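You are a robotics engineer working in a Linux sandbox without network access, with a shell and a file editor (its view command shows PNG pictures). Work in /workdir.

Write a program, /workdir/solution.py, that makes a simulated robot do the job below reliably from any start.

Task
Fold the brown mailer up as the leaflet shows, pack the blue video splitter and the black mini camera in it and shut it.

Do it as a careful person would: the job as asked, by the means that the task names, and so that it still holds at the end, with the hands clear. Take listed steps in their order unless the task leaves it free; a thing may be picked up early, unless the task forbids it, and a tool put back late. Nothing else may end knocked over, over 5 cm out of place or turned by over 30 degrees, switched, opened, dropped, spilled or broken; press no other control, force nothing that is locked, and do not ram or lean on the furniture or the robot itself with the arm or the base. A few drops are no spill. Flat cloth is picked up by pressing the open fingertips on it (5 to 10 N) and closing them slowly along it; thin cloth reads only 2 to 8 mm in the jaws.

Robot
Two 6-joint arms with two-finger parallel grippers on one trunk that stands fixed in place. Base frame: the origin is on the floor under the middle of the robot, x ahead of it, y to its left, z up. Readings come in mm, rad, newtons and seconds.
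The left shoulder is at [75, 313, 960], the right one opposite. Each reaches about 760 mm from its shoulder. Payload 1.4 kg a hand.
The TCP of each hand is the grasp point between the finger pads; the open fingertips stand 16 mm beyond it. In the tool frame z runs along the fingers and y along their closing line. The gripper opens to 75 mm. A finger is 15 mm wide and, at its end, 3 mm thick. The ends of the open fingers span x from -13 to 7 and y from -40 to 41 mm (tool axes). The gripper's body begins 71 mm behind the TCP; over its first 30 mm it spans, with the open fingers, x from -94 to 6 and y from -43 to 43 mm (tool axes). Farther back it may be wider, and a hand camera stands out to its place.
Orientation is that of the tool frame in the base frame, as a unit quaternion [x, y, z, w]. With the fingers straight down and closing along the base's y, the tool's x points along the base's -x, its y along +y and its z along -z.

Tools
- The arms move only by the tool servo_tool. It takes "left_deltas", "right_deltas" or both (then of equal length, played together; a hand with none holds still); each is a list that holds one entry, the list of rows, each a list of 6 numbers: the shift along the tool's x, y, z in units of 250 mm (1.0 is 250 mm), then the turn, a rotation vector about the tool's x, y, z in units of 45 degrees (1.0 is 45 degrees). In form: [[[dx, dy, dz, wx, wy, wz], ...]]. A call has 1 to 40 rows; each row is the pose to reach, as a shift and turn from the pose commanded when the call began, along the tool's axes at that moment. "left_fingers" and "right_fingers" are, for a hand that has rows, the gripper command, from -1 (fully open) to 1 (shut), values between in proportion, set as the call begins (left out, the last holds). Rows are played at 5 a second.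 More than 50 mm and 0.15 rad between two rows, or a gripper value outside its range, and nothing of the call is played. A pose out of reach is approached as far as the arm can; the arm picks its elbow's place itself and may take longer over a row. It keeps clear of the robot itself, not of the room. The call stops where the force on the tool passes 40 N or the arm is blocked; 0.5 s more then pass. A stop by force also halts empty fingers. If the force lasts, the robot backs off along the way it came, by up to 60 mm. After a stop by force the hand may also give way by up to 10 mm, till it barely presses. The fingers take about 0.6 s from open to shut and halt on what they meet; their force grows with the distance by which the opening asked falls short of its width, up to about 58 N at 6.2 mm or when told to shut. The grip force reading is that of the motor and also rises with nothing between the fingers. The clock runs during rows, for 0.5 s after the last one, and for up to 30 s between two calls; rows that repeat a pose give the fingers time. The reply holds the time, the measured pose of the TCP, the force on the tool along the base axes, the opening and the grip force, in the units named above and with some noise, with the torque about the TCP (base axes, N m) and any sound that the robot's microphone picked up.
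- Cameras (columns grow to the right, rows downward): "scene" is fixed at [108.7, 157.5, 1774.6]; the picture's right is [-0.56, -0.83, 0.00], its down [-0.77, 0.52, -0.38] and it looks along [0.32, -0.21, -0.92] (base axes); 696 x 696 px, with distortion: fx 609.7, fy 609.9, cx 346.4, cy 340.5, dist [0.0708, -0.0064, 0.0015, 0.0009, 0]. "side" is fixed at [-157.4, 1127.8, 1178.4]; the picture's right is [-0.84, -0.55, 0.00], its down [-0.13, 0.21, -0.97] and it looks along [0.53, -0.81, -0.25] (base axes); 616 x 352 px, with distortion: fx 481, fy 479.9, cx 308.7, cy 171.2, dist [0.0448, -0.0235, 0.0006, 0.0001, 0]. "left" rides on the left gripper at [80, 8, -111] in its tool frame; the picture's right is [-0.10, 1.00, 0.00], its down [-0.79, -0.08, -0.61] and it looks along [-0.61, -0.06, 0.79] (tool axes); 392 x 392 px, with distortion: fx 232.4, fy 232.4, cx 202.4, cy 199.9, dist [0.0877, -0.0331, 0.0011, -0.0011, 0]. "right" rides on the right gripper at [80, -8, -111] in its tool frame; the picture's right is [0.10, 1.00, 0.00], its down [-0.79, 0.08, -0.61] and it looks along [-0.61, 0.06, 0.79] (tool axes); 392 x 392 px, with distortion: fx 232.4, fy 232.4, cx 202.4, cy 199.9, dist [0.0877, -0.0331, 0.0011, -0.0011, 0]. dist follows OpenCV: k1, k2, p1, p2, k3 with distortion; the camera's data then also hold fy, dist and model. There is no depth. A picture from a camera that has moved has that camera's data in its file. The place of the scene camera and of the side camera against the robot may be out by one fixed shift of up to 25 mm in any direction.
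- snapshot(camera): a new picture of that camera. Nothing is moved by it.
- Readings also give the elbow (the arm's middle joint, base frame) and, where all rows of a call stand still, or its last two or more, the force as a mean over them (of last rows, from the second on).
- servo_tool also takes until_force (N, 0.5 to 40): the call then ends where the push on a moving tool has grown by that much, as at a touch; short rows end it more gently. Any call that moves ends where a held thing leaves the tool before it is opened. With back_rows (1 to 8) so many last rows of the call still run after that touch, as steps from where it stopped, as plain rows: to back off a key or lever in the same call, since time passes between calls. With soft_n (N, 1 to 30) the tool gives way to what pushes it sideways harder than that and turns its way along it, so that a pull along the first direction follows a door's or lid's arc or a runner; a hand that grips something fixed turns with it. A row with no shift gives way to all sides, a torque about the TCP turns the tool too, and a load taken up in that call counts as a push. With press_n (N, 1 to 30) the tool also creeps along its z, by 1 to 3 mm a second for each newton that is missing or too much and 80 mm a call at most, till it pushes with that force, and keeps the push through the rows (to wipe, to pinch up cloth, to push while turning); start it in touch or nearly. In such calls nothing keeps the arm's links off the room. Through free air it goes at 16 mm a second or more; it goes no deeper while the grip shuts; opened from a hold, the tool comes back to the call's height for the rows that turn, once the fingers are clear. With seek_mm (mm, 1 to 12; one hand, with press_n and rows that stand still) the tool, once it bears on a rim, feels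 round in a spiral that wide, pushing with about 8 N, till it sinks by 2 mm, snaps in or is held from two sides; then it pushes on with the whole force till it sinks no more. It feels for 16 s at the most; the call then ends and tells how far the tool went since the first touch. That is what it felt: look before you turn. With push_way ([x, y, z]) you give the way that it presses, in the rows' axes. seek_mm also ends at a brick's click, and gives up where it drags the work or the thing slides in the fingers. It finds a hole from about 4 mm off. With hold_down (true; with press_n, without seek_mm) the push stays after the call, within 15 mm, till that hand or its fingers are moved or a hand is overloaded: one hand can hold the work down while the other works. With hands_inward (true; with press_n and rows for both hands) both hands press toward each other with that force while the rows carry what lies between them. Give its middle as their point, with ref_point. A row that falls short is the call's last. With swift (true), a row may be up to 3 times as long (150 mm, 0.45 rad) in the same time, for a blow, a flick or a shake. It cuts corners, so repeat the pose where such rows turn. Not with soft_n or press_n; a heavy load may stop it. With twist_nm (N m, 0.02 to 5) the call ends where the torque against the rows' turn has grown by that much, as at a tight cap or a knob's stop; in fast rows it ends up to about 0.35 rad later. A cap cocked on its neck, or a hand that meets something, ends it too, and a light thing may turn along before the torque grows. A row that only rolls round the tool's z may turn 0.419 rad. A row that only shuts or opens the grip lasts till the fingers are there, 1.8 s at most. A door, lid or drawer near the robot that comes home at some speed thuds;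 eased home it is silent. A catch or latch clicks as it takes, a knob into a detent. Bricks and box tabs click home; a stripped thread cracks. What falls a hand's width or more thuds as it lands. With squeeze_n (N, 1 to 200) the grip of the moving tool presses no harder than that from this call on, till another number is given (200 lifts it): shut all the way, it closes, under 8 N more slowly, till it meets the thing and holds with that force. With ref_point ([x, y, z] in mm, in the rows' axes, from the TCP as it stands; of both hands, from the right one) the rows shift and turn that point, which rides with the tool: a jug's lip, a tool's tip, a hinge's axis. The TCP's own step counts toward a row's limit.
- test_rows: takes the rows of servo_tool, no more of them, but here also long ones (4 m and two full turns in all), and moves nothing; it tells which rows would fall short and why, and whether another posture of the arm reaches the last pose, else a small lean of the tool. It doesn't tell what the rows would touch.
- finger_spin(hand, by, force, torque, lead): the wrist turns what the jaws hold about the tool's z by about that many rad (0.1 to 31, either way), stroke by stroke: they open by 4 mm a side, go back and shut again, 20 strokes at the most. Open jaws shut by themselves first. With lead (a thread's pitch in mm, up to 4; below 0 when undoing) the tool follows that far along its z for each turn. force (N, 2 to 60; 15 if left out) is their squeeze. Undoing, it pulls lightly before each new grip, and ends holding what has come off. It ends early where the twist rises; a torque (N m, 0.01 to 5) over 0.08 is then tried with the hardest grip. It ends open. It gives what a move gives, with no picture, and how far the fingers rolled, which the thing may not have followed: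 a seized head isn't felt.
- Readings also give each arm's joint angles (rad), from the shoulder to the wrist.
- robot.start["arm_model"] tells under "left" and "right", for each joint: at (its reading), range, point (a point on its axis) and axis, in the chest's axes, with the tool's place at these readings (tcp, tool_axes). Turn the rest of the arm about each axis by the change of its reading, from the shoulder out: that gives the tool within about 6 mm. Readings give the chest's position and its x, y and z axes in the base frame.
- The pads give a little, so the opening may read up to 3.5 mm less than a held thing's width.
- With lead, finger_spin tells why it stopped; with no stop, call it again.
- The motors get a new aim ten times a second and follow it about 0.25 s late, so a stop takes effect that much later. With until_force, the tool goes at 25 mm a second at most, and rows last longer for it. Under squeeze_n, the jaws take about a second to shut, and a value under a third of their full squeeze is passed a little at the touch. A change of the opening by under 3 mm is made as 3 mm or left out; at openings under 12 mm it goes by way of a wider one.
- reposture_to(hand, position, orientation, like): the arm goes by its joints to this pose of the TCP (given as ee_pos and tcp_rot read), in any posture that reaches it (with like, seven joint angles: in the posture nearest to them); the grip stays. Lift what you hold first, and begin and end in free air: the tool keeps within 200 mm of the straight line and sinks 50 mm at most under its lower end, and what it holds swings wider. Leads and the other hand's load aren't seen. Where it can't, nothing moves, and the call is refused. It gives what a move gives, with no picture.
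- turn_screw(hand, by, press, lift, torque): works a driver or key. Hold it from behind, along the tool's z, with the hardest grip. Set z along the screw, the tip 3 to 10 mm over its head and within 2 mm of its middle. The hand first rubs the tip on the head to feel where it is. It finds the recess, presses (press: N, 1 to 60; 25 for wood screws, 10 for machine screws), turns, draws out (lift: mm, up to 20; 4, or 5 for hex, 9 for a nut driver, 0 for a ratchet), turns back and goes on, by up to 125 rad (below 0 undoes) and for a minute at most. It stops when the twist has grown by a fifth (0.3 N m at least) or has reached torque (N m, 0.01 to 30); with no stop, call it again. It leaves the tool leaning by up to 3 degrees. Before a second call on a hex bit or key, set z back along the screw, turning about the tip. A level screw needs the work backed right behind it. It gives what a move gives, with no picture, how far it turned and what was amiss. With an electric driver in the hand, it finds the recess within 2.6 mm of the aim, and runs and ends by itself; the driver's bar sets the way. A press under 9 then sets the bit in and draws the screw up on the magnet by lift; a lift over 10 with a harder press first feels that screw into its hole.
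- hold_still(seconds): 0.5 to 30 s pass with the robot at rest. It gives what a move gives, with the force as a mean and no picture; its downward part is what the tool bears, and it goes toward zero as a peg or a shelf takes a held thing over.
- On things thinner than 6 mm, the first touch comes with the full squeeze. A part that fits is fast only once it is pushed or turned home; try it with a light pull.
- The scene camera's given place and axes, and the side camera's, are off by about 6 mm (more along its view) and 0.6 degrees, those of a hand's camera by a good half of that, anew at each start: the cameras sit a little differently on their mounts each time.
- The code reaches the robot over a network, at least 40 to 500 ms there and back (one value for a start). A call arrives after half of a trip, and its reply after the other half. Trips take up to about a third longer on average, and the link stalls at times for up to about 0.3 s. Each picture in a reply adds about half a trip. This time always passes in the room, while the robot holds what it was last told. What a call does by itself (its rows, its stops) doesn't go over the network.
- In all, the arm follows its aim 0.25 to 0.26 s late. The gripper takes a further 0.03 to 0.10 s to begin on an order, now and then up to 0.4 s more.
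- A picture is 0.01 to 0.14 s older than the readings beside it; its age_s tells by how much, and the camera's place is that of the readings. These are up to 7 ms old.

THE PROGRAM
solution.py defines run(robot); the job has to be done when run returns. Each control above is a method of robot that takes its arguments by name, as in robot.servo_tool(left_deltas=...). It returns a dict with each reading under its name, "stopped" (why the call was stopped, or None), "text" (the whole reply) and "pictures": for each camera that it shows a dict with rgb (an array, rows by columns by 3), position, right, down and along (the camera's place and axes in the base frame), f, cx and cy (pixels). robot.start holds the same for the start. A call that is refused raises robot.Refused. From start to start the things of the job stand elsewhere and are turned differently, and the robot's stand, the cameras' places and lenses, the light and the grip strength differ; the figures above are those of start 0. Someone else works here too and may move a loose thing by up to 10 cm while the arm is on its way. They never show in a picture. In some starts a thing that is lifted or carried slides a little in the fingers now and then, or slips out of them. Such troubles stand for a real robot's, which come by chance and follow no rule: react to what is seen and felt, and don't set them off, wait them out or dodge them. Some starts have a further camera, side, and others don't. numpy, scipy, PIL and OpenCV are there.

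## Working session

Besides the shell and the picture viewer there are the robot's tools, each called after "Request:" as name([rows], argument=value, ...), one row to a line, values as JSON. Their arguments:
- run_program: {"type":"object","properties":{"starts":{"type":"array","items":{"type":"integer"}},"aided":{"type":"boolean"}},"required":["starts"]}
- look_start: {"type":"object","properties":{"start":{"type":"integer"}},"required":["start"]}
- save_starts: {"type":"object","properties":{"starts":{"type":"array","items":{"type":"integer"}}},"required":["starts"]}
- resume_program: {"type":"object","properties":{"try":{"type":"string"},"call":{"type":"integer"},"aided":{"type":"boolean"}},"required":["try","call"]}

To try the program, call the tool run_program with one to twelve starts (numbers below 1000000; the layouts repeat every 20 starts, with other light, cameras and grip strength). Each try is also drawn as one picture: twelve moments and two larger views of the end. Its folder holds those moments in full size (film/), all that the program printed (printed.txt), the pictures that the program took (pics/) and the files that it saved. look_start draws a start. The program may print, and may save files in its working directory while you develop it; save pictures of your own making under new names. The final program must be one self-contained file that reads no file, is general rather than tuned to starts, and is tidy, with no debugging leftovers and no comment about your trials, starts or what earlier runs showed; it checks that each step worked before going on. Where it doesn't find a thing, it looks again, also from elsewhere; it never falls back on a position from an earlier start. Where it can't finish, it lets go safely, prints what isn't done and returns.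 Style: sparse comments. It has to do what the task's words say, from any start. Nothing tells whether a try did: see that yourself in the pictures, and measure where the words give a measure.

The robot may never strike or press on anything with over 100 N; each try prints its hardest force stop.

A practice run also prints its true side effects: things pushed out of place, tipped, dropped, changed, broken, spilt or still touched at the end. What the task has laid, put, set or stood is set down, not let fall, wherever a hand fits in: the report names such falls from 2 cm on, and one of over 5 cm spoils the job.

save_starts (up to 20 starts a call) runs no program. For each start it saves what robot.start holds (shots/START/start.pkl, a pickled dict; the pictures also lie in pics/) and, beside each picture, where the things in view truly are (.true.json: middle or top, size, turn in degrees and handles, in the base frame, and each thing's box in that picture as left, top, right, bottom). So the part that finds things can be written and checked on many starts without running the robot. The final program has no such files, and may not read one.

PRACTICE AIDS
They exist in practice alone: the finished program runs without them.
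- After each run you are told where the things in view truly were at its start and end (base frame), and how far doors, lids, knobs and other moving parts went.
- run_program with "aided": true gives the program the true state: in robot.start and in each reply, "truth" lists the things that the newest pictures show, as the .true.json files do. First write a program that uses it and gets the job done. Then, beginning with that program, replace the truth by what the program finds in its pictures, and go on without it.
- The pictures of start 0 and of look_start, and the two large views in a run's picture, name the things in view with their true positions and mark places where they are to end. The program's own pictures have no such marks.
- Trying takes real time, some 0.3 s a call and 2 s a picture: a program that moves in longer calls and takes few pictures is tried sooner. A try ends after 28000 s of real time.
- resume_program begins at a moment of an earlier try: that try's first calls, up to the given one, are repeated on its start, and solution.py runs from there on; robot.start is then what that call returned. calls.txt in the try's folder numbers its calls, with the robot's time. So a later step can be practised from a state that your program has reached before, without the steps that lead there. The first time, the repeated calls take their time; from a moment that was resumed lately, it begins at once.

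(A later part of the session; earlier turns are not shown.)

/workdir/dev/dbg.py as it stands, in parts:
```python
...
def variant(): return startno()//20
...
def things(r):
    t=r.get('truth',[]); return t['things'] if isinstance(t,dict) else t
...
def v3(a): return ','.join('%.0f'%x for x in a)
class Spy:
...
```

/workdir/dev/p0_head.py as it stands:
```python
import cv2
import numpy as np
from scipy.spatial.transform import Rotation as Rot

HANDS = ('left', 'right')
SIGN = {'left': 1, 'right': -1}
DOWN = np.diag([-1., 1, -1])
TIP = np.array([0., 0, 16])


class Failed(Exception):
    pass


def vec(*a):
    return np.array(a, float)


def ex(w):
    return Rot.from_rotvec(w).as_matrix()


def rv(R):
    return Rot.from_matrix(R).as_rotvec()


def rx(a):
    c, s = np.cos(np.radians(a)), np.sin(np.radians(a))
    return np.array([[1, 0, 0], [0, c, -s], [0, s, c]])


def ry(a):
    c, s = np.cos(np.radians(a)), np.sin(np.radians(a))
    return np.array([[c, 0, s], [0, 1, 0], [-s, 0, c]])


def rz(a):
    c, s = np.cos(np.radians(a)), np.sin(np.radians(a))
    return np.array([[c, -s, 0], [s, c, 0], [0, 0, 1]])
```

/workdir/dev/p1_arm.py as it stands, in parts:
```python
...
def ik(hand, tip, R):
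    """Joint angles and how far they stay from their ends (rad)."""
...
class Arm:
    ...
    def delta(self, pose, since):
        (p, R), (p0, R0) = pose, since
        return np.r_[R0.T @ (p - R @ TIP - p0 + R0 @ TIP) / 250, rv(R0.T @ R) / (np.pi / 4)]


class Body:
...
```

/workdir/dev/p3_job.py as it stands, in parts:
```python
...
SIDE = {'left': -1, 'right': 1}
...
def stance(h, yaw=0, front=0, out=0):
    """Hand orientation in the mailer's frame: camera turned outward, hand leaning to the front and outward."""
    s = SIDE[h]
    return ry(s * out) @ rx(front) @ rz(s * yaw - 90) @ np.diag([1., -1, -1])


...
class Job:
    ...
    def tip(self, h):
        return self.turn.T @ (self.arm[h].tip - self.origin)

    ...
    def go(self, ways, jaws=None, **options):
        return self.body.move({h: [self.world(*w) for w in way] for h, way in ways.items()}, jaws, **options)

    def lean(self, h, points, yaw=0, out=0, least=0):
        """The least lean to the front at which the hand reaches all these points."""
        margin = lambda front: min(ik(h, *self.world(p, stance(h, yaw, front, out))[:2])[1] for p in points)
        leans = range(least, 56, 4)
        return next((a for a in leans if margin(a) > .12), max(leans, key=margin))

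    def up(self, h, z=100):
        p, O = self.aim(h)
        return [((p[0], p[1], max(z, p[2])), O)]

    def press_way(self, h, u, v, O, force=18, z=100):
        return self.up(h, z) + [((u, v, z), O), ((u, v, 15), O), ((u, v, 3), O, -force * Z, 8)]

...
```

Request:
run_program(starts=[0,20,3], aided=true)

```text
start 0: the program ran to its end; ended at 194 s after 84 calls; force stops 0; side effects: post box right side is still touched; picture: runs/009_start0/film.png
truly, at the start (base frame, mm): brown mailer middle [388.0, 78.0, 741.0], turned -107.0 degrees; blue video splitter middle [634.0, -148.0, 750.0], turned 117.0 degrees; brown mailer inside top [392.0, 77.0, 743.0], turned -107.0 degrees; black mini camera middle [640.0, 245.0, 751.0], turned -14.0 degrees; folded work shorts middle [408.0, 578.0, 764.0], turned -89.0 degrees; folded work shorts middle [402.0, 569.0, 748.0], turned -91.0 degrees; top tool cabinet drawer middle [551.0, -600.0, 872.0], slid to 0.0 (shut 0.0, open 375.0); second tool cabinet drawer middle [551.0, -600.0, 779.0], slid to 0.0 (shut 0.0, open 375.0); brown mailer left front ear middle [337.0, 230.0, 741.0], turned to -0.0 degrees (shut 90.0, open 0.0); brown mailer left inner wall middle [450.0, 286.0, 741.0], turned to 0.0 degrees (shut 90.0, open 0.0); brown mailer right inner wall middle [326.0, -129.0, 741.0], turned to 0.0 degrees (shut 90.0, open 0.0); brown mailer left wall top middle [439.0, 251.0, 741.0], turned to 0.0 degrees (shut 90.0, open 0.0); brown mailer left outer wall middle [428.0, 215.0, 741.0], turned to -0.0 degrees (shut 90.0, open 0.0); brown mailer right wall top middle [337.0, -94.0, 741.0], turned to 0.0 degrees (shut 90.0, open 0.0); third tool cabinet drawer middle [551.0, -600.0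, 685.0], slid to 0.0 (shut 0.0, open 375.0)
truly, at the end (base frame, mm): brown mailer middle [389.0, 86.0, 741.0], turned -88.0 degrees; blue video splitter middle [634.0, -148.0, 750.0], turned 117.0 degrees; brown mailer inside top [393.0, 86.0, 743.0], turned -88.0 degrees; black mini camera middle [640.0, 245.0, 751.0], turned -14.0 degrees; brown mailer right outer wall middle [393.0, -57.0, 741.0], turned to 0.0 degrees (shut 90.0, open 0.0); brown mailer right wall top middle [394.0, -94.0, 741.0], turned to 0.0 degrees (shut 90.0, open 0.0); brown mailer right front ear middle [301.0, -48.0, 742.0], turned to 0.4 degrees (shut 90.0, open 0.0); brown mailer left back ear middle [478.0, 193.0, 768.0], turned to 89.9 degrees (shut 90.0, open 0.0); brown mailer left outer wall middle [385.0, 228.0, 742.0], turned to 0.1 degrees (shut 90.0, open 0.0); brown mailer right inner wall middle [395.0, -131.0, 742.0], turned to -0.0 degrees (shut 90.0, open 0.0); brown mailer right back ear middle [485.0, -43.0, 742.0], turned to 0.3 degrees (shut 90.0, open 0.0); brown mailer left wall top middle [384.0, 266.0, 742.0], turned to -0.0 degrees (shut 90.0, open 0.0); brown mailer back wall middle [483.0, 88.0, 741.0], turned to 0.0 degrees (shut 90.0, open 0.0); brown mailer left front ear middle [294.0, 215.0, 742.0], turned to 0.1 degrees (shut 90.0, open 0.0); brown mailer front wall middle [297.0, 83.0, 742.0], turned to 0.4 degrees (shut 90.0, open 0.0); brown mailer left inner wall middle [383.0, 302.0, 742.0], turned to -0.0 degrees (shut 90.0, open 0.0)
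truly, parts that move: top tool cabinet drawer slides from 0 (shut) to 375 (open) mm: 0 at the start, 0 to 0 on the way, 0 at the end; second tool cabinet drawer slides from 0 (shut) to 375 (open) mm: 0 at the start, 0 to 0 on the way, 0 at the end; brown mailer left front ear turns from 90 (shut) to 0 (open) degrees: -0 at the start, -0 to 0.1 on the way, 0.1 at the end; brown mailer left inner wall turns from 90 (shut) to 0 (open) degrees: 0 at the start, 0 to 0 on the way, -0 at the end; brown mailer right inner wall turns from 90 (shut) to 0 (open) degrees: 0 at the start, 0 to 0 on the way, -0 at the end; brown mailer left wall top turns from 90 (shut) to 0 (open) degrees: 0 at the start, 0 to 0 on the way, -0 at the end; brown mailer left outer wall turns from 90 (shut) to 0 (open) degrees: -0 at the start, -0 to 0.1 on the way, 0.1 at the end; brown mailer right wall top turns from 90 (shut) to 0 (open) degrees: 0 at the start, 0 to 0 on the way, 0 at the end

start 20: the program ran to its end; ended at 202 s after 84 calls; force stops 0; side effects: post box right side is still touched; picture: runs/009_start20/film.png
truly, at the start (base frame, mm): brown mailer middle [388.0, 78.0, 741.0], turned -107.0 degrees; blue video splitter middle [634.0, -148.0, 750.0], turned 117.0 degrees; brown mailer inside top [392.0, 77.0, 743.0], turned -107.0 degrees; black mini camera middle [640.0, 245.0, 751.0], turned -14.0 degrees; brown mailer left front ear middle [337.0, 230.0, 741.0], turned to -0.0 degrees (shut 90.0, open 0.0); brown mailer front wall middle [299.0, 105.0, 741.0], turned to 0.0 degrees (shut 90.0, open 0.0); brown mailer left outer wall middle [428.0, 215.0, 741.0], turned to -0.0 degrees (shut 90.0, open 0.0); brown mailer left wall top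 middle [439.0, 251.0, 741.0], turned to 0.0 degrees (shut 90.0, open 0.0); top tool cabinet drawer middle [551.0, -600.0, 872.0], slid to 0.0 (shut 0.0, open 375.0); brown mailer left inner wall middle [450.0, 286.0, 741.0], turned to 0.0 degrees (shut 90.0, open 0.0); brown mailer right front ear middle [263.0, -21.0, 741.0], turned to -0.0 degrees (shut 90.0, open 0.0); second tool cabinet drawer middle [551.0, -600.0, 779.0], slid to 0.0 (shut 0.0, open 375.0); brown mailer left back ear middle [513.0, 178.0, 741.0], turned to 0.0 degrees (shut 90.0, open 0.0); brown mailer back wall middle [477.0, 52.0, 741.0], turned to -0.0 degrees (shut 90.0, open 0.0); brown mailer right outer wall middle [347.0, -58.0, 741.0], turned to -0.0 degrees (shut 90.0, open 0.0); brown mailer right inner wall middle [326.0, -129.0, 741.0], turned to 0.0 degrees (shut 90.0, open 0.0)
truly, at the end (base frame, mm): brown mailer middle [389.0, 87.0, 741.0], turned -89.0 degrees; blue video splitter middle [634.0, -148.0, 750.0], turned 117.0 degrees; brown mailer inside top [393.0, 87.0, 743.0], turned -89.0 degrees; black mini camera middle [640.0, 245.0, 751.0], turned -14.0 degrees; brown mailer right outer wall middle [392.0, -55.0, 741.0], turned to 0.0 degrees (shut 90.0, open 0.0); brown mailer right wall top middle [393.0, -93.0, 741.0], turned to 0.0 degrees (shut 90.0, open 0.0); brown mailer right front ear middle [300.0, -46.0, 742.0], turned to 0.3 degrees (shut 90.0, open 0.0); brown mailer left back ear middle [477.0, 194.0, 768.0], turned to 90.3 degrees (shut 90.0, open 0.0); brown mailer left outer wall middle [385.0, 230.0, 742.0], turned to 0.2 degrees (shut 90.0, open 0.0); brown mailer right inner wall middle [394.0, -129.0, 741.0], turned to -0.0 degrees (shut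 90.0, open 0.0); brown mailer left wall top middle [384.0, 267.0, 742.0], turned to -0.0 degrees (shut 90.0, open 0.0); brown mailer right back ear middle [484.0, -42.0, 742.0], turned to 0.3 degrees (shut 90.0, open 0.0); brown mailer back wall middle [482.0, 90.0, 742.0], turned to 0.0 degrees (shut 90.0, open 0.0); brown mailer left front ear middle [294.0, 216.0, 742.0], turned to 0.0 degrees (shut 90.0, open 0.0); brown mailer front wall middle [296.0, 85.0, 742.0], turned to 0.4 degrees (shut 90.0, open 0.0); brown mailer left inner wall middle [383.0, 304.0, 742.0], turned to -0.0 degrees (shut 90.0, open 0.0)
truly, parts that move: brown mailer left front ear turns from 90 (shut) to 0 (open) degrees: -0 at the start, -0 to -0 on the way, 0 at the end; brown mailer front wall turns from 90 (shut) to 0 (open) degrees: 0 at the start, 0 to 0.4 on the way, 0.4 at the end; brown mailer left outer wall turns from 90 (shut) to 0 (open) degrees: -0 at the start, -0 to 0.2 on the way, 0.2 at the end; brown mailer left wall top turns from 90 (shut) to 0 (open) degrees: 0 at the start, 0 to 0 on the way, -0 at the end; top tool cabinet drawer slides from 0 (shut) to 375 (open) mm: 0 at the start, 0 to 0 on the way, 0 at the end; brown mailer left inner wall turns from 90 (shut) to 0 (open) degrees: 0 at the start, 0 to 0 on the way, -0 at the end; brown mailer right front ear turns from 90 (shut) to 0 (open) degrees: -0 at the start, -0 to 0.3 on the way, 0.3 at the end; second tool cabinet drawer slides from 0 (shut) to 375 (open) mm: 0 at the start, 0 to 0 on the way, 0 at the end

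start 3: the program ran to its end; ended at 170 s after 85 calls; force stops 0; side effects: post box right side is still touched; picture: runs/009_start3/film.png
truly, at the start (base frame, mm): brown mailer middle [355.0, 16.0, 741.0], turned -100.0 degrees; blue video splitter middle [595.0, -207.0, 750.0], turned -154.0 degrees; brown mailer inside top [359.0, 15.0, 743.0], turned -100.0 degrees; black mini camera middle [574.0, 293.0, 751.0], turned -54.0 degrees; folded work shorts middle [408.0, 528.0, 764.0], turned -89.0 degrees; folded work shorts middle [402.0, 519.0, 748.0], turned -91.0 degrees; brown mailer right inner wall middle [317.0, -197.0, 741.0], turned to 0.0 degrees (shut 90.0, open 0.0); top tool cabinet drawer middle [551.0, -650.0, 872.0], slid to 0.0 (shut 0.0, open 375.0); brown mailer right wall top middle [323.0, -161.0, 741.0], turned to 0.0 degrees (shut 90.0, open 0.0); brown mailer left inner wall middle [394.0, 229.0, 741.0], turned to 0.0 degrees (shut 90.0, open 0.0); brown mailer left wall top middle [387.0, 193.0, 741.0], turned to 0.0 degrees (shut 90.0, open 0.0); brown mailer left front ear middle [289.0, 161.0, 741.0], turned to -0.0 degrees (shut 90.0, open 0.0); second tool cabinet drawer middle [551.0, -650.0, 779.0], slid to 0.0 (shut 0.0, open 375.0); brown mailer right outer wall middle [330.0, -124.0, 741.0], turned to -0.0 degrees (shut 90.0, open 0.0); brown mailer right front ear middle [242.0, -97.0, 741.0], turned to -0.0 degrees (shut 90.0, open 0.0); brown mailer right back ear middle [422.0, -130.0, 741.0], turned to 0.0 degrees (shut 90.0, open 0.0)
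truly, at the end (base frame, mm): brown mailer middle [384.0, 25.0, 741.0], turned -93.0 degrees; blue video splitter middle [595.0, -207.0, 750.0], turned -154.0 degrees; brown mailer inside top [388.0, 25.0, 743.0], turned -93.0 degrees; black mini camera middle [574.0, 293.0, 751.0], turned -54.0 degrees; brown mailer right outer wall middle [377.0, -117.0, 741.0], turned to -0.0 degrees (shut 90.0, open 0.0); brown mailer right wall top middle [376.0, -155.0, 741.0], turned to 0.1 degrees (shut 90.0, open 0.0); brown mailer left outer wall middle [391.0, 167.0, 742.0], turned to 0.1 degrees (shut 90.0, open 0.0); brown mailer right front ear middle [286.0, -102.0, 742.0], turned to 0.1 degrees (shut 90.0, open 0.0); brown mailer left back ear middle [481.0, 127.0, 768.0], turned to 87.2 degrees (shut 90.0, open 0.0); brown mailer right inner wall middle [374.0, -191.0, 742.0], turned to -0.0 degrees (shut 90.0, open 0.0); brown mailer right back ear middle [470.0, -108.0, 754.0], turned to 27.7 degrees (shut 90.0, open 0.0); brown mailer left wall top middle [392.0, 205.0, 742.0], turned to 0.0 degrees (shut 90.0, open 0.0); brown mailer left front ear middle [299.0, 160.0, 742.0], turned to 0.0 degrees (shut 90.0, open 0.0); brown mailer back wall middle [477.0, 21.0, 741.0], turned to 0.0 degrees (shut 90.0, open 0.0); brown mailer left inner wall middle [394.0, 241.0, 742.0], turned to 0.0 degrees (shut 90.0, open 0.0); brown mailer front wall middle [291.0, 29.0, 742.0], turned to 1.0 degrees (shut 90.0, open 0.0)
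truly, parts that move: brown mailer right inner wall turns from 90 (shut) to 0 (open) degrees: 0 at the start, 0 to 0 on the way, -0 at the end; top tool cabinet drawer slides from 0 (shut) to 375 (open) mm: 0 at the start, 0 to 0 on the way, 0 at the end; brown mailer right wall top turns from 90 (shut) to 0 (open) degrees: 0 at the start, -0.1 to 0.1 on the way, 0.1 at the end; brown mailer left inner wall turns from 90 (shut) to 0 (open) degrees: 0 at the start, 0 to 0 on the way, 0 at the end; brown mailer left wall top turns from 90 (shut) to 0 (open) degrees: 0 at the start, 0 to 0 on the way, 0 at the end; brown mailer left front ear turns from 90 (shut) to 0 (open) degrees: -0 at the start, -0 to -0 on the way, 0 at the end; second tool cabinet drawer slides from 0 (shut) to 375 (open) mm: 0 at the start, 0 to 0 on the way, 0 at the end; brown mailer right outer wall turns from 90 (shut) to 0 (open) degrees: -0 at the start, -0 to 0.5 on the way, -0 at the end
```

```bash
cut -c1-190 /workdir/runs/009_start0/log.txt
```

```text
== earL call 0 wall 0
crease_bac:6 #1 5s L -168,88,91 e2,0,1 F-0,-5,0 w0 | R 64,33,0 e9,-2,-3 F1,0,20 w0  @388,78,-107
lift_edge:4 #2 6s L -168,89,11 e1,1,-1 F0,0,0 w0  @388,78,-107
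lift_edge:5 #3 8s L -167,87,-1 e2,-1,1 F-0,-2,5 w0  @388,78,-107
lift_edge:7 #4 10s L -160,88,-0 e0,-0,1 F-4,-0,2 w0  @388,78,-107
lift_edge:9 #5 11s L -157,87,0 e0,-1,1 F-7,-7,1 w0  @388,78,-107
lift_edge:13 #6 13s L -155,87,13 e-3,-1,-3 F-8,0,-1 w0 lbe=13 @388,78,-107
lift_edge:16 #7 15s L -136,88,44 e-14,0,-3 F-6,0,6 w0 lbe=52 @388,78,-107
lift_edge:18 #8 17s L -176,89,49 e-2,1,2 F1,-6,0 w0 lbe=23 @388,78,-107
crease_bac:9 #9 21s L -74,88,7 e-8,0,-0 F-1,2,6 w0 lbe=172 @388,78,-107
crease_bac:11 #10 23s L -118,88,87 e-3,-0,-3 F1,2,-1 w0 lbe=94 @388,78,-107
== earR call 10 wall 43
crease_bac:6 #11 26s L -56,30,1 e-1,-5,-2 F0,1,19 w0 | R 169,91,90 e-1,3,0 F-2,1,-1 w0 lbe=94 @387,77,-107
lift_edge:4 #12 28s R 169,88,11 e-0,0,-1 F-1,1,1 w0 lbe=94 @387,77,-107
lift_edge:5 #13 30s R 171,87,-1 e2,-1,0 F-0,2,6 w0 lbe=94 @387,77,-107
lift_edge:7 #14 31s R 162,87,-1 e2,-1,0 F7,-3,4 w0 lbe=94 @387,77,-107
lift_edge:9 #15 32s R 161,87,-1 e1,-1,1 F9,1,4 w0 lbe=94 @387,77,-107
lift_edge:13 #16 34s R 109,98,32 e-46,10,15 F0,0,-2 w0 lbe=94 @387,77,-107
lift_edge:18 #17 36s R 174,89,45 e0,1,-2 F-3,4,-1 w0 lbe=94 @387,77,-107
crease_bac:9 #18 41s R 73,85,2 e7,-3,-5 F4,-2,4 w0 lbe=94 @387,77,-107
crease_bac:11 #19 43s R 117,88,87 e2,0,-3 F1,-3,-1 w0 lbe=94 @387,77,-107
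== square call 19 wall 78
take_ear:2 #20 47s L -37,-4,1 e-2,-9,-2 F1,2,23 w0 | R 106,96,28 e1,0,-1 F0,1,1 w45 lbe=94 @387,77,-107
take_ear:3 #21 51s R 106,94,25 e1,-1,-4 F-0,-0,1 w0 lbe=94 @387,77,-107
square_up:5 #22 55s R 120,-1,26 e15,-40,-13 F-2,2,-2 w0 lbe=94 @387,77,-107
square_up:6 #23 56s R 104,74,45 e-1,8,2 F2,-3,0 w0 lbe=94 @387,77,-107
take_ear:2 #24 59s L -106,66,41 e-1,0,-2 F0,-3,1 w46 lbe=94 @387,81,-107
take_ear:3 #25 64s L -107,65,38 e-2,-1,-5 F-0,-1,2 w3 lbe=91 @389,78,-105
square_up:17 #26 67s L -106,64,41 e-1,-2,-2 F1,3,-1 w3 | R 106,66,44 e1,0,1 F2,-4,1 w0 lbe=90 @388,85,-88 tilt 1
square_up:18 #27 68s L -106,65,42 e-1,-1,-2 F1,3,-1 w45 | R 105,66,42 e-0,1,-1 F1,0,0 w45 lbe=90 @388,86,-88
square_up:19 #28 70s L -104,56,103 e1,-1,0 F0,0,-2 w45 | R 103,59,104 e-2,1,1 F0,-0,-1 w45 lbe=90 @388,86,-88
== p1 call 28 wall 123
wait #30 72s  lbe=90 @388,86,-88
== front call 30 wall 127
front_wall:4 #31 77s L -36,-135,57 e-1,-0,-3 F-0,1,1 w0 | R 46,18,2 e6,-7,-1 F1,-0,22 w0 lbe=90 @388,85,-88
lift_edge:4 #32 78s L -37,-133,11 e-2,0,-1 F3,0,1 w0 lbe=90 @388,85,-88
lift_edge:5 #33 80s L -39,-134,1 e-4,-1,2 F-0,-2,8 w0 lbe=90 @388,85,-88
lift_edge:7 #34 81s L -38,-128,1 e-3,-0,0 F-1,-6,5 w0 lbe=90 @388,85,-88
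   TEXT ['left hand out of reach, approached as far as the arm can: row 3 (row 3: the arm would meet the other arm; short by 11.0 mm and 0.035 rad)']
lift_edge:9 #35 82s L -39,-125,1 e0,0,0 F-1,-10,4 w0 lbe=90 @389,86,-88
   TEXT ['left hand out of reach, approached as far as the arm can: row 1 (row 1: the arm would meet the other arm; short by 39.0 mm and 0.14 rad)']
lift_edge:13 #36 83s L -39,-125,1 e0,0,0 F-2,-10,3 w0 lbe=90 @389,86,-88
   TEXT ['left hand out of reach, approached as far as the arm can: row 1 (row 1: the arm would meet the other arm; short by 35.0 mm and 0.087 rad)']
lift_edge:16 #37 84s L -39,-125,1 e0,0,0 F-0,-10,4 w0 lbe=90 @389,86,-88
lift_edge:18 #38 86s L -14,-102,70 e21,40,9 F-2,0,-2 w0 lbe=90 @389,86,-88
front_wall:10 #39 89s L -54,-100,55 e21,42,5 F1,1,-1 w0 | R 71,17,2 e11,-8,-1 F1,-0,21 w0  @389,86,-88
front_wall:12 #40 93s L -54,30,72 e21,55,32 F-1,-2,1 w0 lbe=90 @389,86,-88
front_wall:13 #41 96s L -60,26,23 e15,34,15 F-0,-3,2 w0 | R 171,-20,131 e1,0,1 F-3,5,0 w0 lbe=90 @389,86,-88
wait #42 103s  lbe=90 @389,86,-88
front_wall:16 #43 105s L -59,-50,126 e16,30,16 F-1,2,-2 w0 lbe=90 @389,86,-88
== p2 call 43 wall 167
wait #45 107s  lbe=90 @389,86,-88
== feL call 45 wall 170
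front_ear:7 #46 111s L -124,-65,117 e16,30,7 F0,-0,1 w0 | R 70,-54,36 e-0,1,-0 F-0,0,1 w60 lbe=90 @389,86,-88
front_ear:9 #47 113s R 72,-59,34 e2,-0,-2 F-2,3,-1 w0 lbe=90 @389,86,-88
front_ear:10 #48 114s L -120,-51,48 e20,44,10 F0,-0,2 w0 | R 87,-73,19 e17,-14,-17 F0,-0,1 w0 lbe=90 @389,86,-88
front_ear:11 #49 120s L -51,-31,55 e15,21,17 F1,2,-1 w0 lbe=90 @389,86,-88
front_ear:12 #50 122s L -93,14,138 e12,28,28 F1,-1,-2 w0 lbe=90 @389,86,-88
front_ear:13 #51 124s R 76,-63,32 e6,-4,-4 F1,0,-2 w50 lbe=90 @389,86,-88
front_ear:14 #52 125s R 72,-58,110 e2,1,0 F0,0,-1 w50 lbe=90 @389,86,-88
== feR call 52 wall 184
front_ear:7 #53 129s L -48,-11,58 e22,44,22 F-0,-0,2 w61 | R 142,-95,110 e1,-1,-0 F-2,2,0 w0 lbe=90 @389,86,-88
front_ear:9 #54 130s L -49,-17,56 e21,42,20 F1,2,0 w0 lbe=90 @389,86,-88
front_ear:10 #55 132s L -56,-28,44 e14,31,8 F-1,-0,1 w0 | R 140,-93,38 e-0,1,-0 F-0,-0,2 w0 lbe=90 @389,86,-88
front_ear:11 #56 137s R 72,-71,33 e6,-19,-5 F-1,3,-2 w0 lbe=90 @389,86,-88
front_ear:12 #57 140s R 106,-13,111 e1,1,1 F-0,1,-3 w0 lbe=90 @389,86,-88
front_ear:13 #58 141s L -52,-20,54 e18,39,18 F-1,1,-2 w50 lbe=90 @389,86,-88
front_ear:14 #59 142s L -55,-29,132 e15,30,22 F-0,1,-2 w50 lbe=90 @389,86,-88
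== p3 call 59 wall 200
wait #61 144s  lbe=90 @389,86,-88
== back call 61 wall 202
take_ear:2 #62 150s L -32,8,5 e3,16,2 F-0,-3,12 w50 | R 106,66,45 e1,-0,2 F-0,-1,0 w45 lbe=90 @389,86,-88
take_ear:3 #63 154s R 107,65,42 e2,-2,-1 F0,-2,1 w1 lbe=90 @389,86,-88
hold_back_:4 #64 156s R 120,-6,4 e15,-33,-24 F-1,1,0 w1 lbe=90 @389,86,-88
hold_back_:5 #65 158s R 122,-6,3 e17,-33,-26 F-1,-0,10 w1 lbe=90 @389,86,-88
== p4 call 65 wall 216
wait #67 160s  lbe=90 @389,86,-88
== sideL call 67 wall 220
side_wall:4 #68 164s L -240,27,66 e20,42,16 F1,-5,0 w0 lbe=90 @389,86,-88
lift_edge:4 #69 165s L -237,32,26 e22,47,14 F-1,-2,1 w0 lbe=90 @389,86,-88
lift_edge:5 #70 166s L -235,30,11 e24,45,12 F-1,-1,1 w0 lbe=90 @389,86,-88
lift_edge:7 #71 168s L -216,28,26 e35,43,15 F-1,3,1 w0 lbe=90 @389,86,-88
lift_edge:9 #72 171s L -164,25,31 e50,40,20 F-0,-1,-1 w0 lbe=90 @389,86,-88
lift_edge:13 #73 174s L -109,37,36 e54,52,31 F1,-0,3 w0 lbe=90 @389,86,-88
lift_edge:16 #74 176s L -133,28,11 e41,43,17 F2,-0,2 w0 lbe=90 @389,86,-88
lift_edge:18 #75 180s L -246,20,90 e18,35,18 F-0,3,-1 w0 lbe=90 @389,86,-88
side_wall:8 #76 184s L -92,14,132 e16,29,24 F-2,-4,-1 w0 lbe=90 @389,86,-88
side_wall:9 #77 185s L -111,13,126 e17,28,22 F0,-1,0 w75 lbe=90 @389,86,-88
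side_wall:11 #78 186s L -85,22,97 e18,37,26 F-0,0,1 w75 lbe=90 @389,86,-88
side_wall:12 #79 188s L -88,24,79 e19,39,26 F1,-1,1 w75 lbe=90 @389,86,-88
side_wall:13 #80 189s L -82,23,66 e17,38,23 F-1,1,0 w50 lbe=90 @389,86,-88
side_wall:14 #81 191s L -81,27,60 e19,42,26 F-0,-0,2 w28 lbe=90 @389,86,-88
side_wall:15 #82 192s L -87,28,53 e18,43,25 F1,0,1 w0 lbe=90 @389,86,-88
== p5 call 82 wall 261
wait #84 194s  lbe=90 @389,86,-88
== end call 84 wall 266
```

```bash
cd /workdir; for s in 20 3; do grep -n -A10 "== earR" runs/009_start$s/log.txt | cut -c1-150; grep -A8 "== front" runs/009_start$s/log.txt | cut -c1-170; done; grep -A9 "== earL" runs/009_start3/log.txt | cut -c1-150
```

```text
12:== earR call 10 wall 49
13-crease_bac:6 #11 28s L -54,31,0 e1,-4,-3 F-0,3,21 w0 | R 169,87,89 e-1,-1,-1 F-2,2,-0 w0 lbe=95 @387,78,-107
14-lift_edge:4 #12 29s R 169,88,10 e-0,-0,-2 F-1,2,0 w0 lbe=95 @387,78,-107
15-lift_edge:5 #13 31s R 171,86,-1 e2,-2,0 F-2,1,5 w0 lbe=95 @387,78,-107
16-lift_edge:7 #14 32s R 161,86,-1 e1,-2,0 F8,-4,4 w0 lbe=95 @387,78,-107
17-lift_edge:9 #15 34s R 160,86,-1 e0,-2,1 F10,-1,4 w0 lbe=95 @387,78,-107
18-lift_edge:13 #16 35s R 110,97,29 e-45,9,12 F-1,1,-0 w0 lbe=95 @387,78,-107
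19-lift_edge:18 #17 38s R 173,88,45 e-1,0,-2 F-4,3,-1 w0 lbe=95 @387,78,-107
20-crease_bac:9 #18 42s R 74,84,2 e8,-4,-5 F3,-2,4 w0 lbe=95 @387,78,-107
21-crease_bac:11 #19 44s R 115,88,90 e-0,-0,0 F-3,3,-2 w0 lbe=95 @387,78,-107
22-== square call 19 wall 88
== front call 30 wall 138
front_wall:4 #31 80s L -36,-138,57 e-1,-3,-3 F-1,-0,1 w0 | R 46,17,2 e6,-8,-1 F1,-1,22 w0 lbe=90 @388,87,-88
lift_edge:4 #32 81s L -36,-139,10 e-1,-4,-2 F-0,-1,2 w0 lbe=90 @388,87,-88
lift_edge:5 #33 83s L -37,-140,1 e-2,-5,2 F0,-1,9 w0 lbe=90 @388,87,-88
lift_edge:7 #34 84s L -37,-127,1 e-2,1,0 F-2,-5,5 w0 lbe=90 @388,87,-89
   TEXT ['left hand out of reach, approached as far as the arm can: row 3 (row 3: the arm would meet the other arm; short by 17.0 mm and 0.052 rad)']
lift_edge:9 #35 86s L -37,-126,1 e0,0,0 F-2,-11,5 w0 lbe=90 @388,87,-89
   TEXT ['left hand out of reach, approached as far as the arm can: row 1 (row 1: the arm would meet the other arm; short by 42.0 mm and 0.14 rad)']
lift_edge:13 #36 87s L -37,-126,1 e0,0,0 F-1,-10,5 w0 lbe=90 @388,87,-89
12:== earR call 10 wall 41
13-crease_bac:6 #11 24s L -57,27,1 e-2,-8,-2 F-1,1,19 w0 | R 171,89,88 e1,1,-2 F-1,1,-0 w0 lbe=94 @355,15,-100
14-lift_edge:4 #12 25s R 170,88,10 e1,-0,-2 F0,0,1 w0 lbe=94 @355,15,-100
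15-lift_edge:5 #13 27s R 172,87,0 e3,-1,2 F2,-1,7 w0 lbe=94 @355,15,-100
16-lift_edge:7 #14 28s R 165,86,1 e5,-2,1 F6,-2,6 w0 lbe=94 @355,15,-100
17-lift_edge:9 #15 29s R 154,88,2 e-9,0,2 F9,-5,4 w0 lbe=94 @355,15,-100
18-lift_edge:13 #16 31s R 152,89,13 e3,1,-3 F8,1,-2 w0 lbe=94 rbe=10 @355,16,-100
19-lift_edge:16 #17 33s R 139,88,38 e18,-0,-7 F6,0,4 w0 lbe=94 rbe=41 @355,16,-100
20-lift_edge:18 #18 34s R 175,87,46 e1,-1,-2 F-1,2,-1 w0 lbe=94 rbe=16 @355,16,-100
21-crease_bac:9 #19 39s R 149,85,-1 e83,-3,-8 F15,-0,6 w0 lbe=93 rbe=4 @356,18,-100
22-crease_bac:11 #20 40s R 116,87,90 e1,-1,-0 F-1,-0,-2 w0 lbe=93 rbe=28 @356,18,-100
== front call 31 wall 122
front_wall:4 #32 70s L -37,-137,57 e-2,-2,-3 F-0,-1,2 w0 | R 42,19,3 e2,-6,-0 F-0,0,23 w0 lbe=87 rbe=28 @382,25,-92
lift_edge:4 #33 71s L -38,-134,11 e-3,-1,-1 F1,-0,1 w0 lbe=87 rbe=28 @382,25,-92
lift_edge:5 #34 72s L -38,-135,1 e-3,-2,3 F0,-2,10 w0 lbe=87 rbe=28 @382,25,-92
lift_edge:7 #35 73s L -35,-122,3 e0,6,2 F-3,-4,1 w0 lbe=87 rbe=28 @382,25,-92
   TEXT ['left hand out of reach, approached as far as the arm can: row 4 (row 4: the arm would meet the other arm; short by 22.0 mm and 0.07 rad)']
lift_edge:9 #36 75s L -34,-121,2 e0,0,0 F-0,-9,6 w0 lbe=87 rbe=28 @382,25,-92
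   TEXT ['left hand out of reach, approached as far as the arm can: row 1 (row 1: the arm would meet the other arm; short by 39.0 mm and 0.122 rad)']
lift_edge:13 #37 76s L -34,-121,2 e0,0,0 F-2,-9,4 w0 lbe=87 rbe=28 @382,25,-92
== earL call 0 wall 0
crease_bac:6 #1 5s L -169,87,90 e1,-1,0 F0,-4,0 w0 | R 60,29,2 e5,-6,-1 F-0,1,22 w0  @355,16,-100
lift_edge:4 #2 6s L -168,86,12 e1,-2,-0 F-0,-4,1 w0  @355,16,-100
lift_edge:5 #3 8s L -168,85,-1 e1,-3,1 F-1,1,7 w0  @355,16,-100
lift_edge:7 #4 9s L -159,87,-0 e1,-1,0 F-4,-4,3 w0  @355,16,-100
lift_edge:9 #5 10s L -158,87,0 e-0,-1,1 F-8,-4,3 w0  @355,16,-100
lift_edge:13 #6 12s L -156,88,15 e-3,-0,-2 F-8,3,-1 w0 lbe=15 @355,16,-100
lift_edge:16 #7 13s L -135,87,46 e-12,-1,-1 F-7,-2,5 w0 lbe=57 @355,16,-100
lift_edge:18 #8 15s L -176,87,46 e-2,-1,-2 F1,2,0 w0 lbe=25 @355,16,-100
crease_bac:9 #9 19s L -71,88,7 e-5,0,0 F-2,-4,5 w0 lbe=172 @355,16,-100
```

```bash
cd /workdir/dev; cat > m2.py <<'E'
Job.locate=true_frame
def ang(j,key):
    for t in things(j.body.reply):
        if t['name']=='brown mailer '+key: return t['now']
    return float('nan')
def trial(j,h,key,hinge,way,length,O,force,width=0,step=8,down=2,gap=7,face='outer',fine=False):
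    hinge=vec(*hinge)
    off=vec(0,0,0)
    if width:
        y=O[:,1]*np.sign(O[:,1]@way)
        off=-y*width/2 if face=='inner' else y*width/2
    if face=='inner': length-=3
    G=lambda rows,**k:j.go({h:[(r[0]+off,*r[1:]) for r in rows]},**k)
    T=lambda:j.tip(h)-off
    spot=hinge+way*(length+gap)
    G([(spot+25*Z,O),(spot+12*Z,O)],jaws={h:width})
    G([(spot-1.5*Z,O,-2*Z,6)]); hinge[2]=T()[2]; p0=T()
    G([(hinge+way*(length-2),O,-3*way-2.5*Z,3)]); reach=(T()-hinge)@way; p1=T()
    G([(hinge+way*(reach+1),O,-3*way-2.5*Z,4),(hinge+way*(reach-2),O,-force*way-down*Z,3)]); reach=(T()-hinge)@way; p2=T(); F=j.turn.T@j.arm[h].force
    base=hinge+way*(reach-2); out=[]
    for z in ((2,4,6,8,12) if fine else (12,)):
        G([(base+z*Z,O,-force*way+Z*min(1,z/6),step)]); p=T()
        out.append('%.1f/%.1f/%.0f'%(p[2]-hinge[2],ang(j,key),(p-hinge)@way-reach))
    with open('trials.txt','a') as f: print(h[0],key,'w',width,face,'N',force,'st',step,'lean %.0f'%np.degrees(np.arcsin(-O[:,2]@way)),'| z0 %.1f gap %.0f slide %.1f,%.1f load %.1f,%.1f F %s |'%(p0[2],(p0-hinge)@way-length,(p1-hinge)@way-length,p1[2]-p0[2],reach-length,p2[2]-p0[2],v3(F)),*out,file=f)
    G([(T()+10*Z,O)])
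def probe(robot):
    rng=np.random.default_rng(1); out=[]
    b=Body(robot)
    for i in range(260):
        c=vec(rng.uniform(340,440),rng.uniform(-60,60),rng.uniform(760,800))
        P={}
        for h in HANDS:
            s=SIDE[h]; O=rz(-90)@stance(h,rng.choice([0,0,30,60,90,90]),rng.uniform(-5,35),rng.uniform(-5,35))
            P[h]=O
        a=np.radians(rng.uniform(-70,70)); d=vec(np.sin(a),np.cos(a),rng.uniform(-.4,.6)); d/=np.linalg.norm(d)
        d[2]=max(d[2],0)
        rows={'right':[(c,P['right'])]*36,'left':[(c+d*(330-10*k),P['left']) for k in range(36)]}
        if min(ik(h,*rows[h][0])[1] for h in HANDS)<.05: continue
        args={h+'_deltas':[[b.arm[h].delta(r,b.arm[h].sent).tolist() for r in rows[h]]] for h in HANDS}
        try: t=robot.test_rows(**args)['text']
        except robot.Refused as e: t='REFUSED '+str(e)
        out.append((rows,t))
    pickle.dump(out,open('probe.pkl','wb'))
def run(robot):
    Vn=variant()%4
    if Vn==3 and 'dry' not in os.getcwd(): return probe(robot)
    j=Job(Spy(robot)); JOB.append(j); j.locate()
    if Vn in(0,1):
        h,o,s='right','left',1
        front=j.lean(h,[(172,88,90),(65,88,90)],out=10,least=4); O=lambda out,f=front:stance(h,0,f,out)
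        hold=stance(o,15,j.lean(o,[(-55,35,100)],15,12),12)
        j.go({h:j.up(h)+[((170,88,90),O(5))],o:j.press_way(o,-55,35,hold)},{h:0,o:0})
        T=lambda out,force,f=front,**k:trial(j,h,'right back ear',(105,88,0),U,57,O(out,f),force,**k)
        if Vn==0:
            T(5,7,fine=True);T(5,4,fine=True);T(5,4);T(5,7);T(5,10);T(12,4);T(12,7);T(20,4);T(20,7);T(-3,7);T(5,7,step=2);T(5,7,step=20);T(5,7,f=0);T(5,7,f=15)
        else:
            k=dict(width=60,face='inner')
            T(10,7,fine=True,**k);T(10,4,**k);T(10,7,**k);T(10,10,**k);T(20,4,**k);T(20,7,**k);T(30,4,**k);T(30,7,**k);T(10,7,f=0,**k)
            k=dict(width=20,face='outer')
            T(-8,7,**k);T(-8,4,**k)
    if Vn==2:
        h,o='left','right'; hold=stance(o,60,0,25)
        j.go({h:j.up(h)+[((-60,-135,90),stance(h,90,4,15))],o:j.press_way(o,55,35,hold,22)},{h:0,o:0})
        T=lambda front,force,out=15,**k:trial(j,h,'front wall',(-60,-59,0),-V,71,stance(h,90,front,out),force,gap=4,**k)
        T(5,8,fine=True);T(5,6);T(5,10);T(15,6);T(15,10)
        k=dict(width=60,face='inner')
        T(10,8,fine=True,**k);T(10,6,**k);T(10,10,**k);T(20,6,**k);T(20,10,**k)
E
cat p0_head.py p1_arm.py p3_job.py dbg.py m2.py > ../solution.py; python3 dry.py 0 20 40
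```

```text
start 0 time 121 calls 93
start 20 time 93 calls 71
start 40 time 90 calls 69
```

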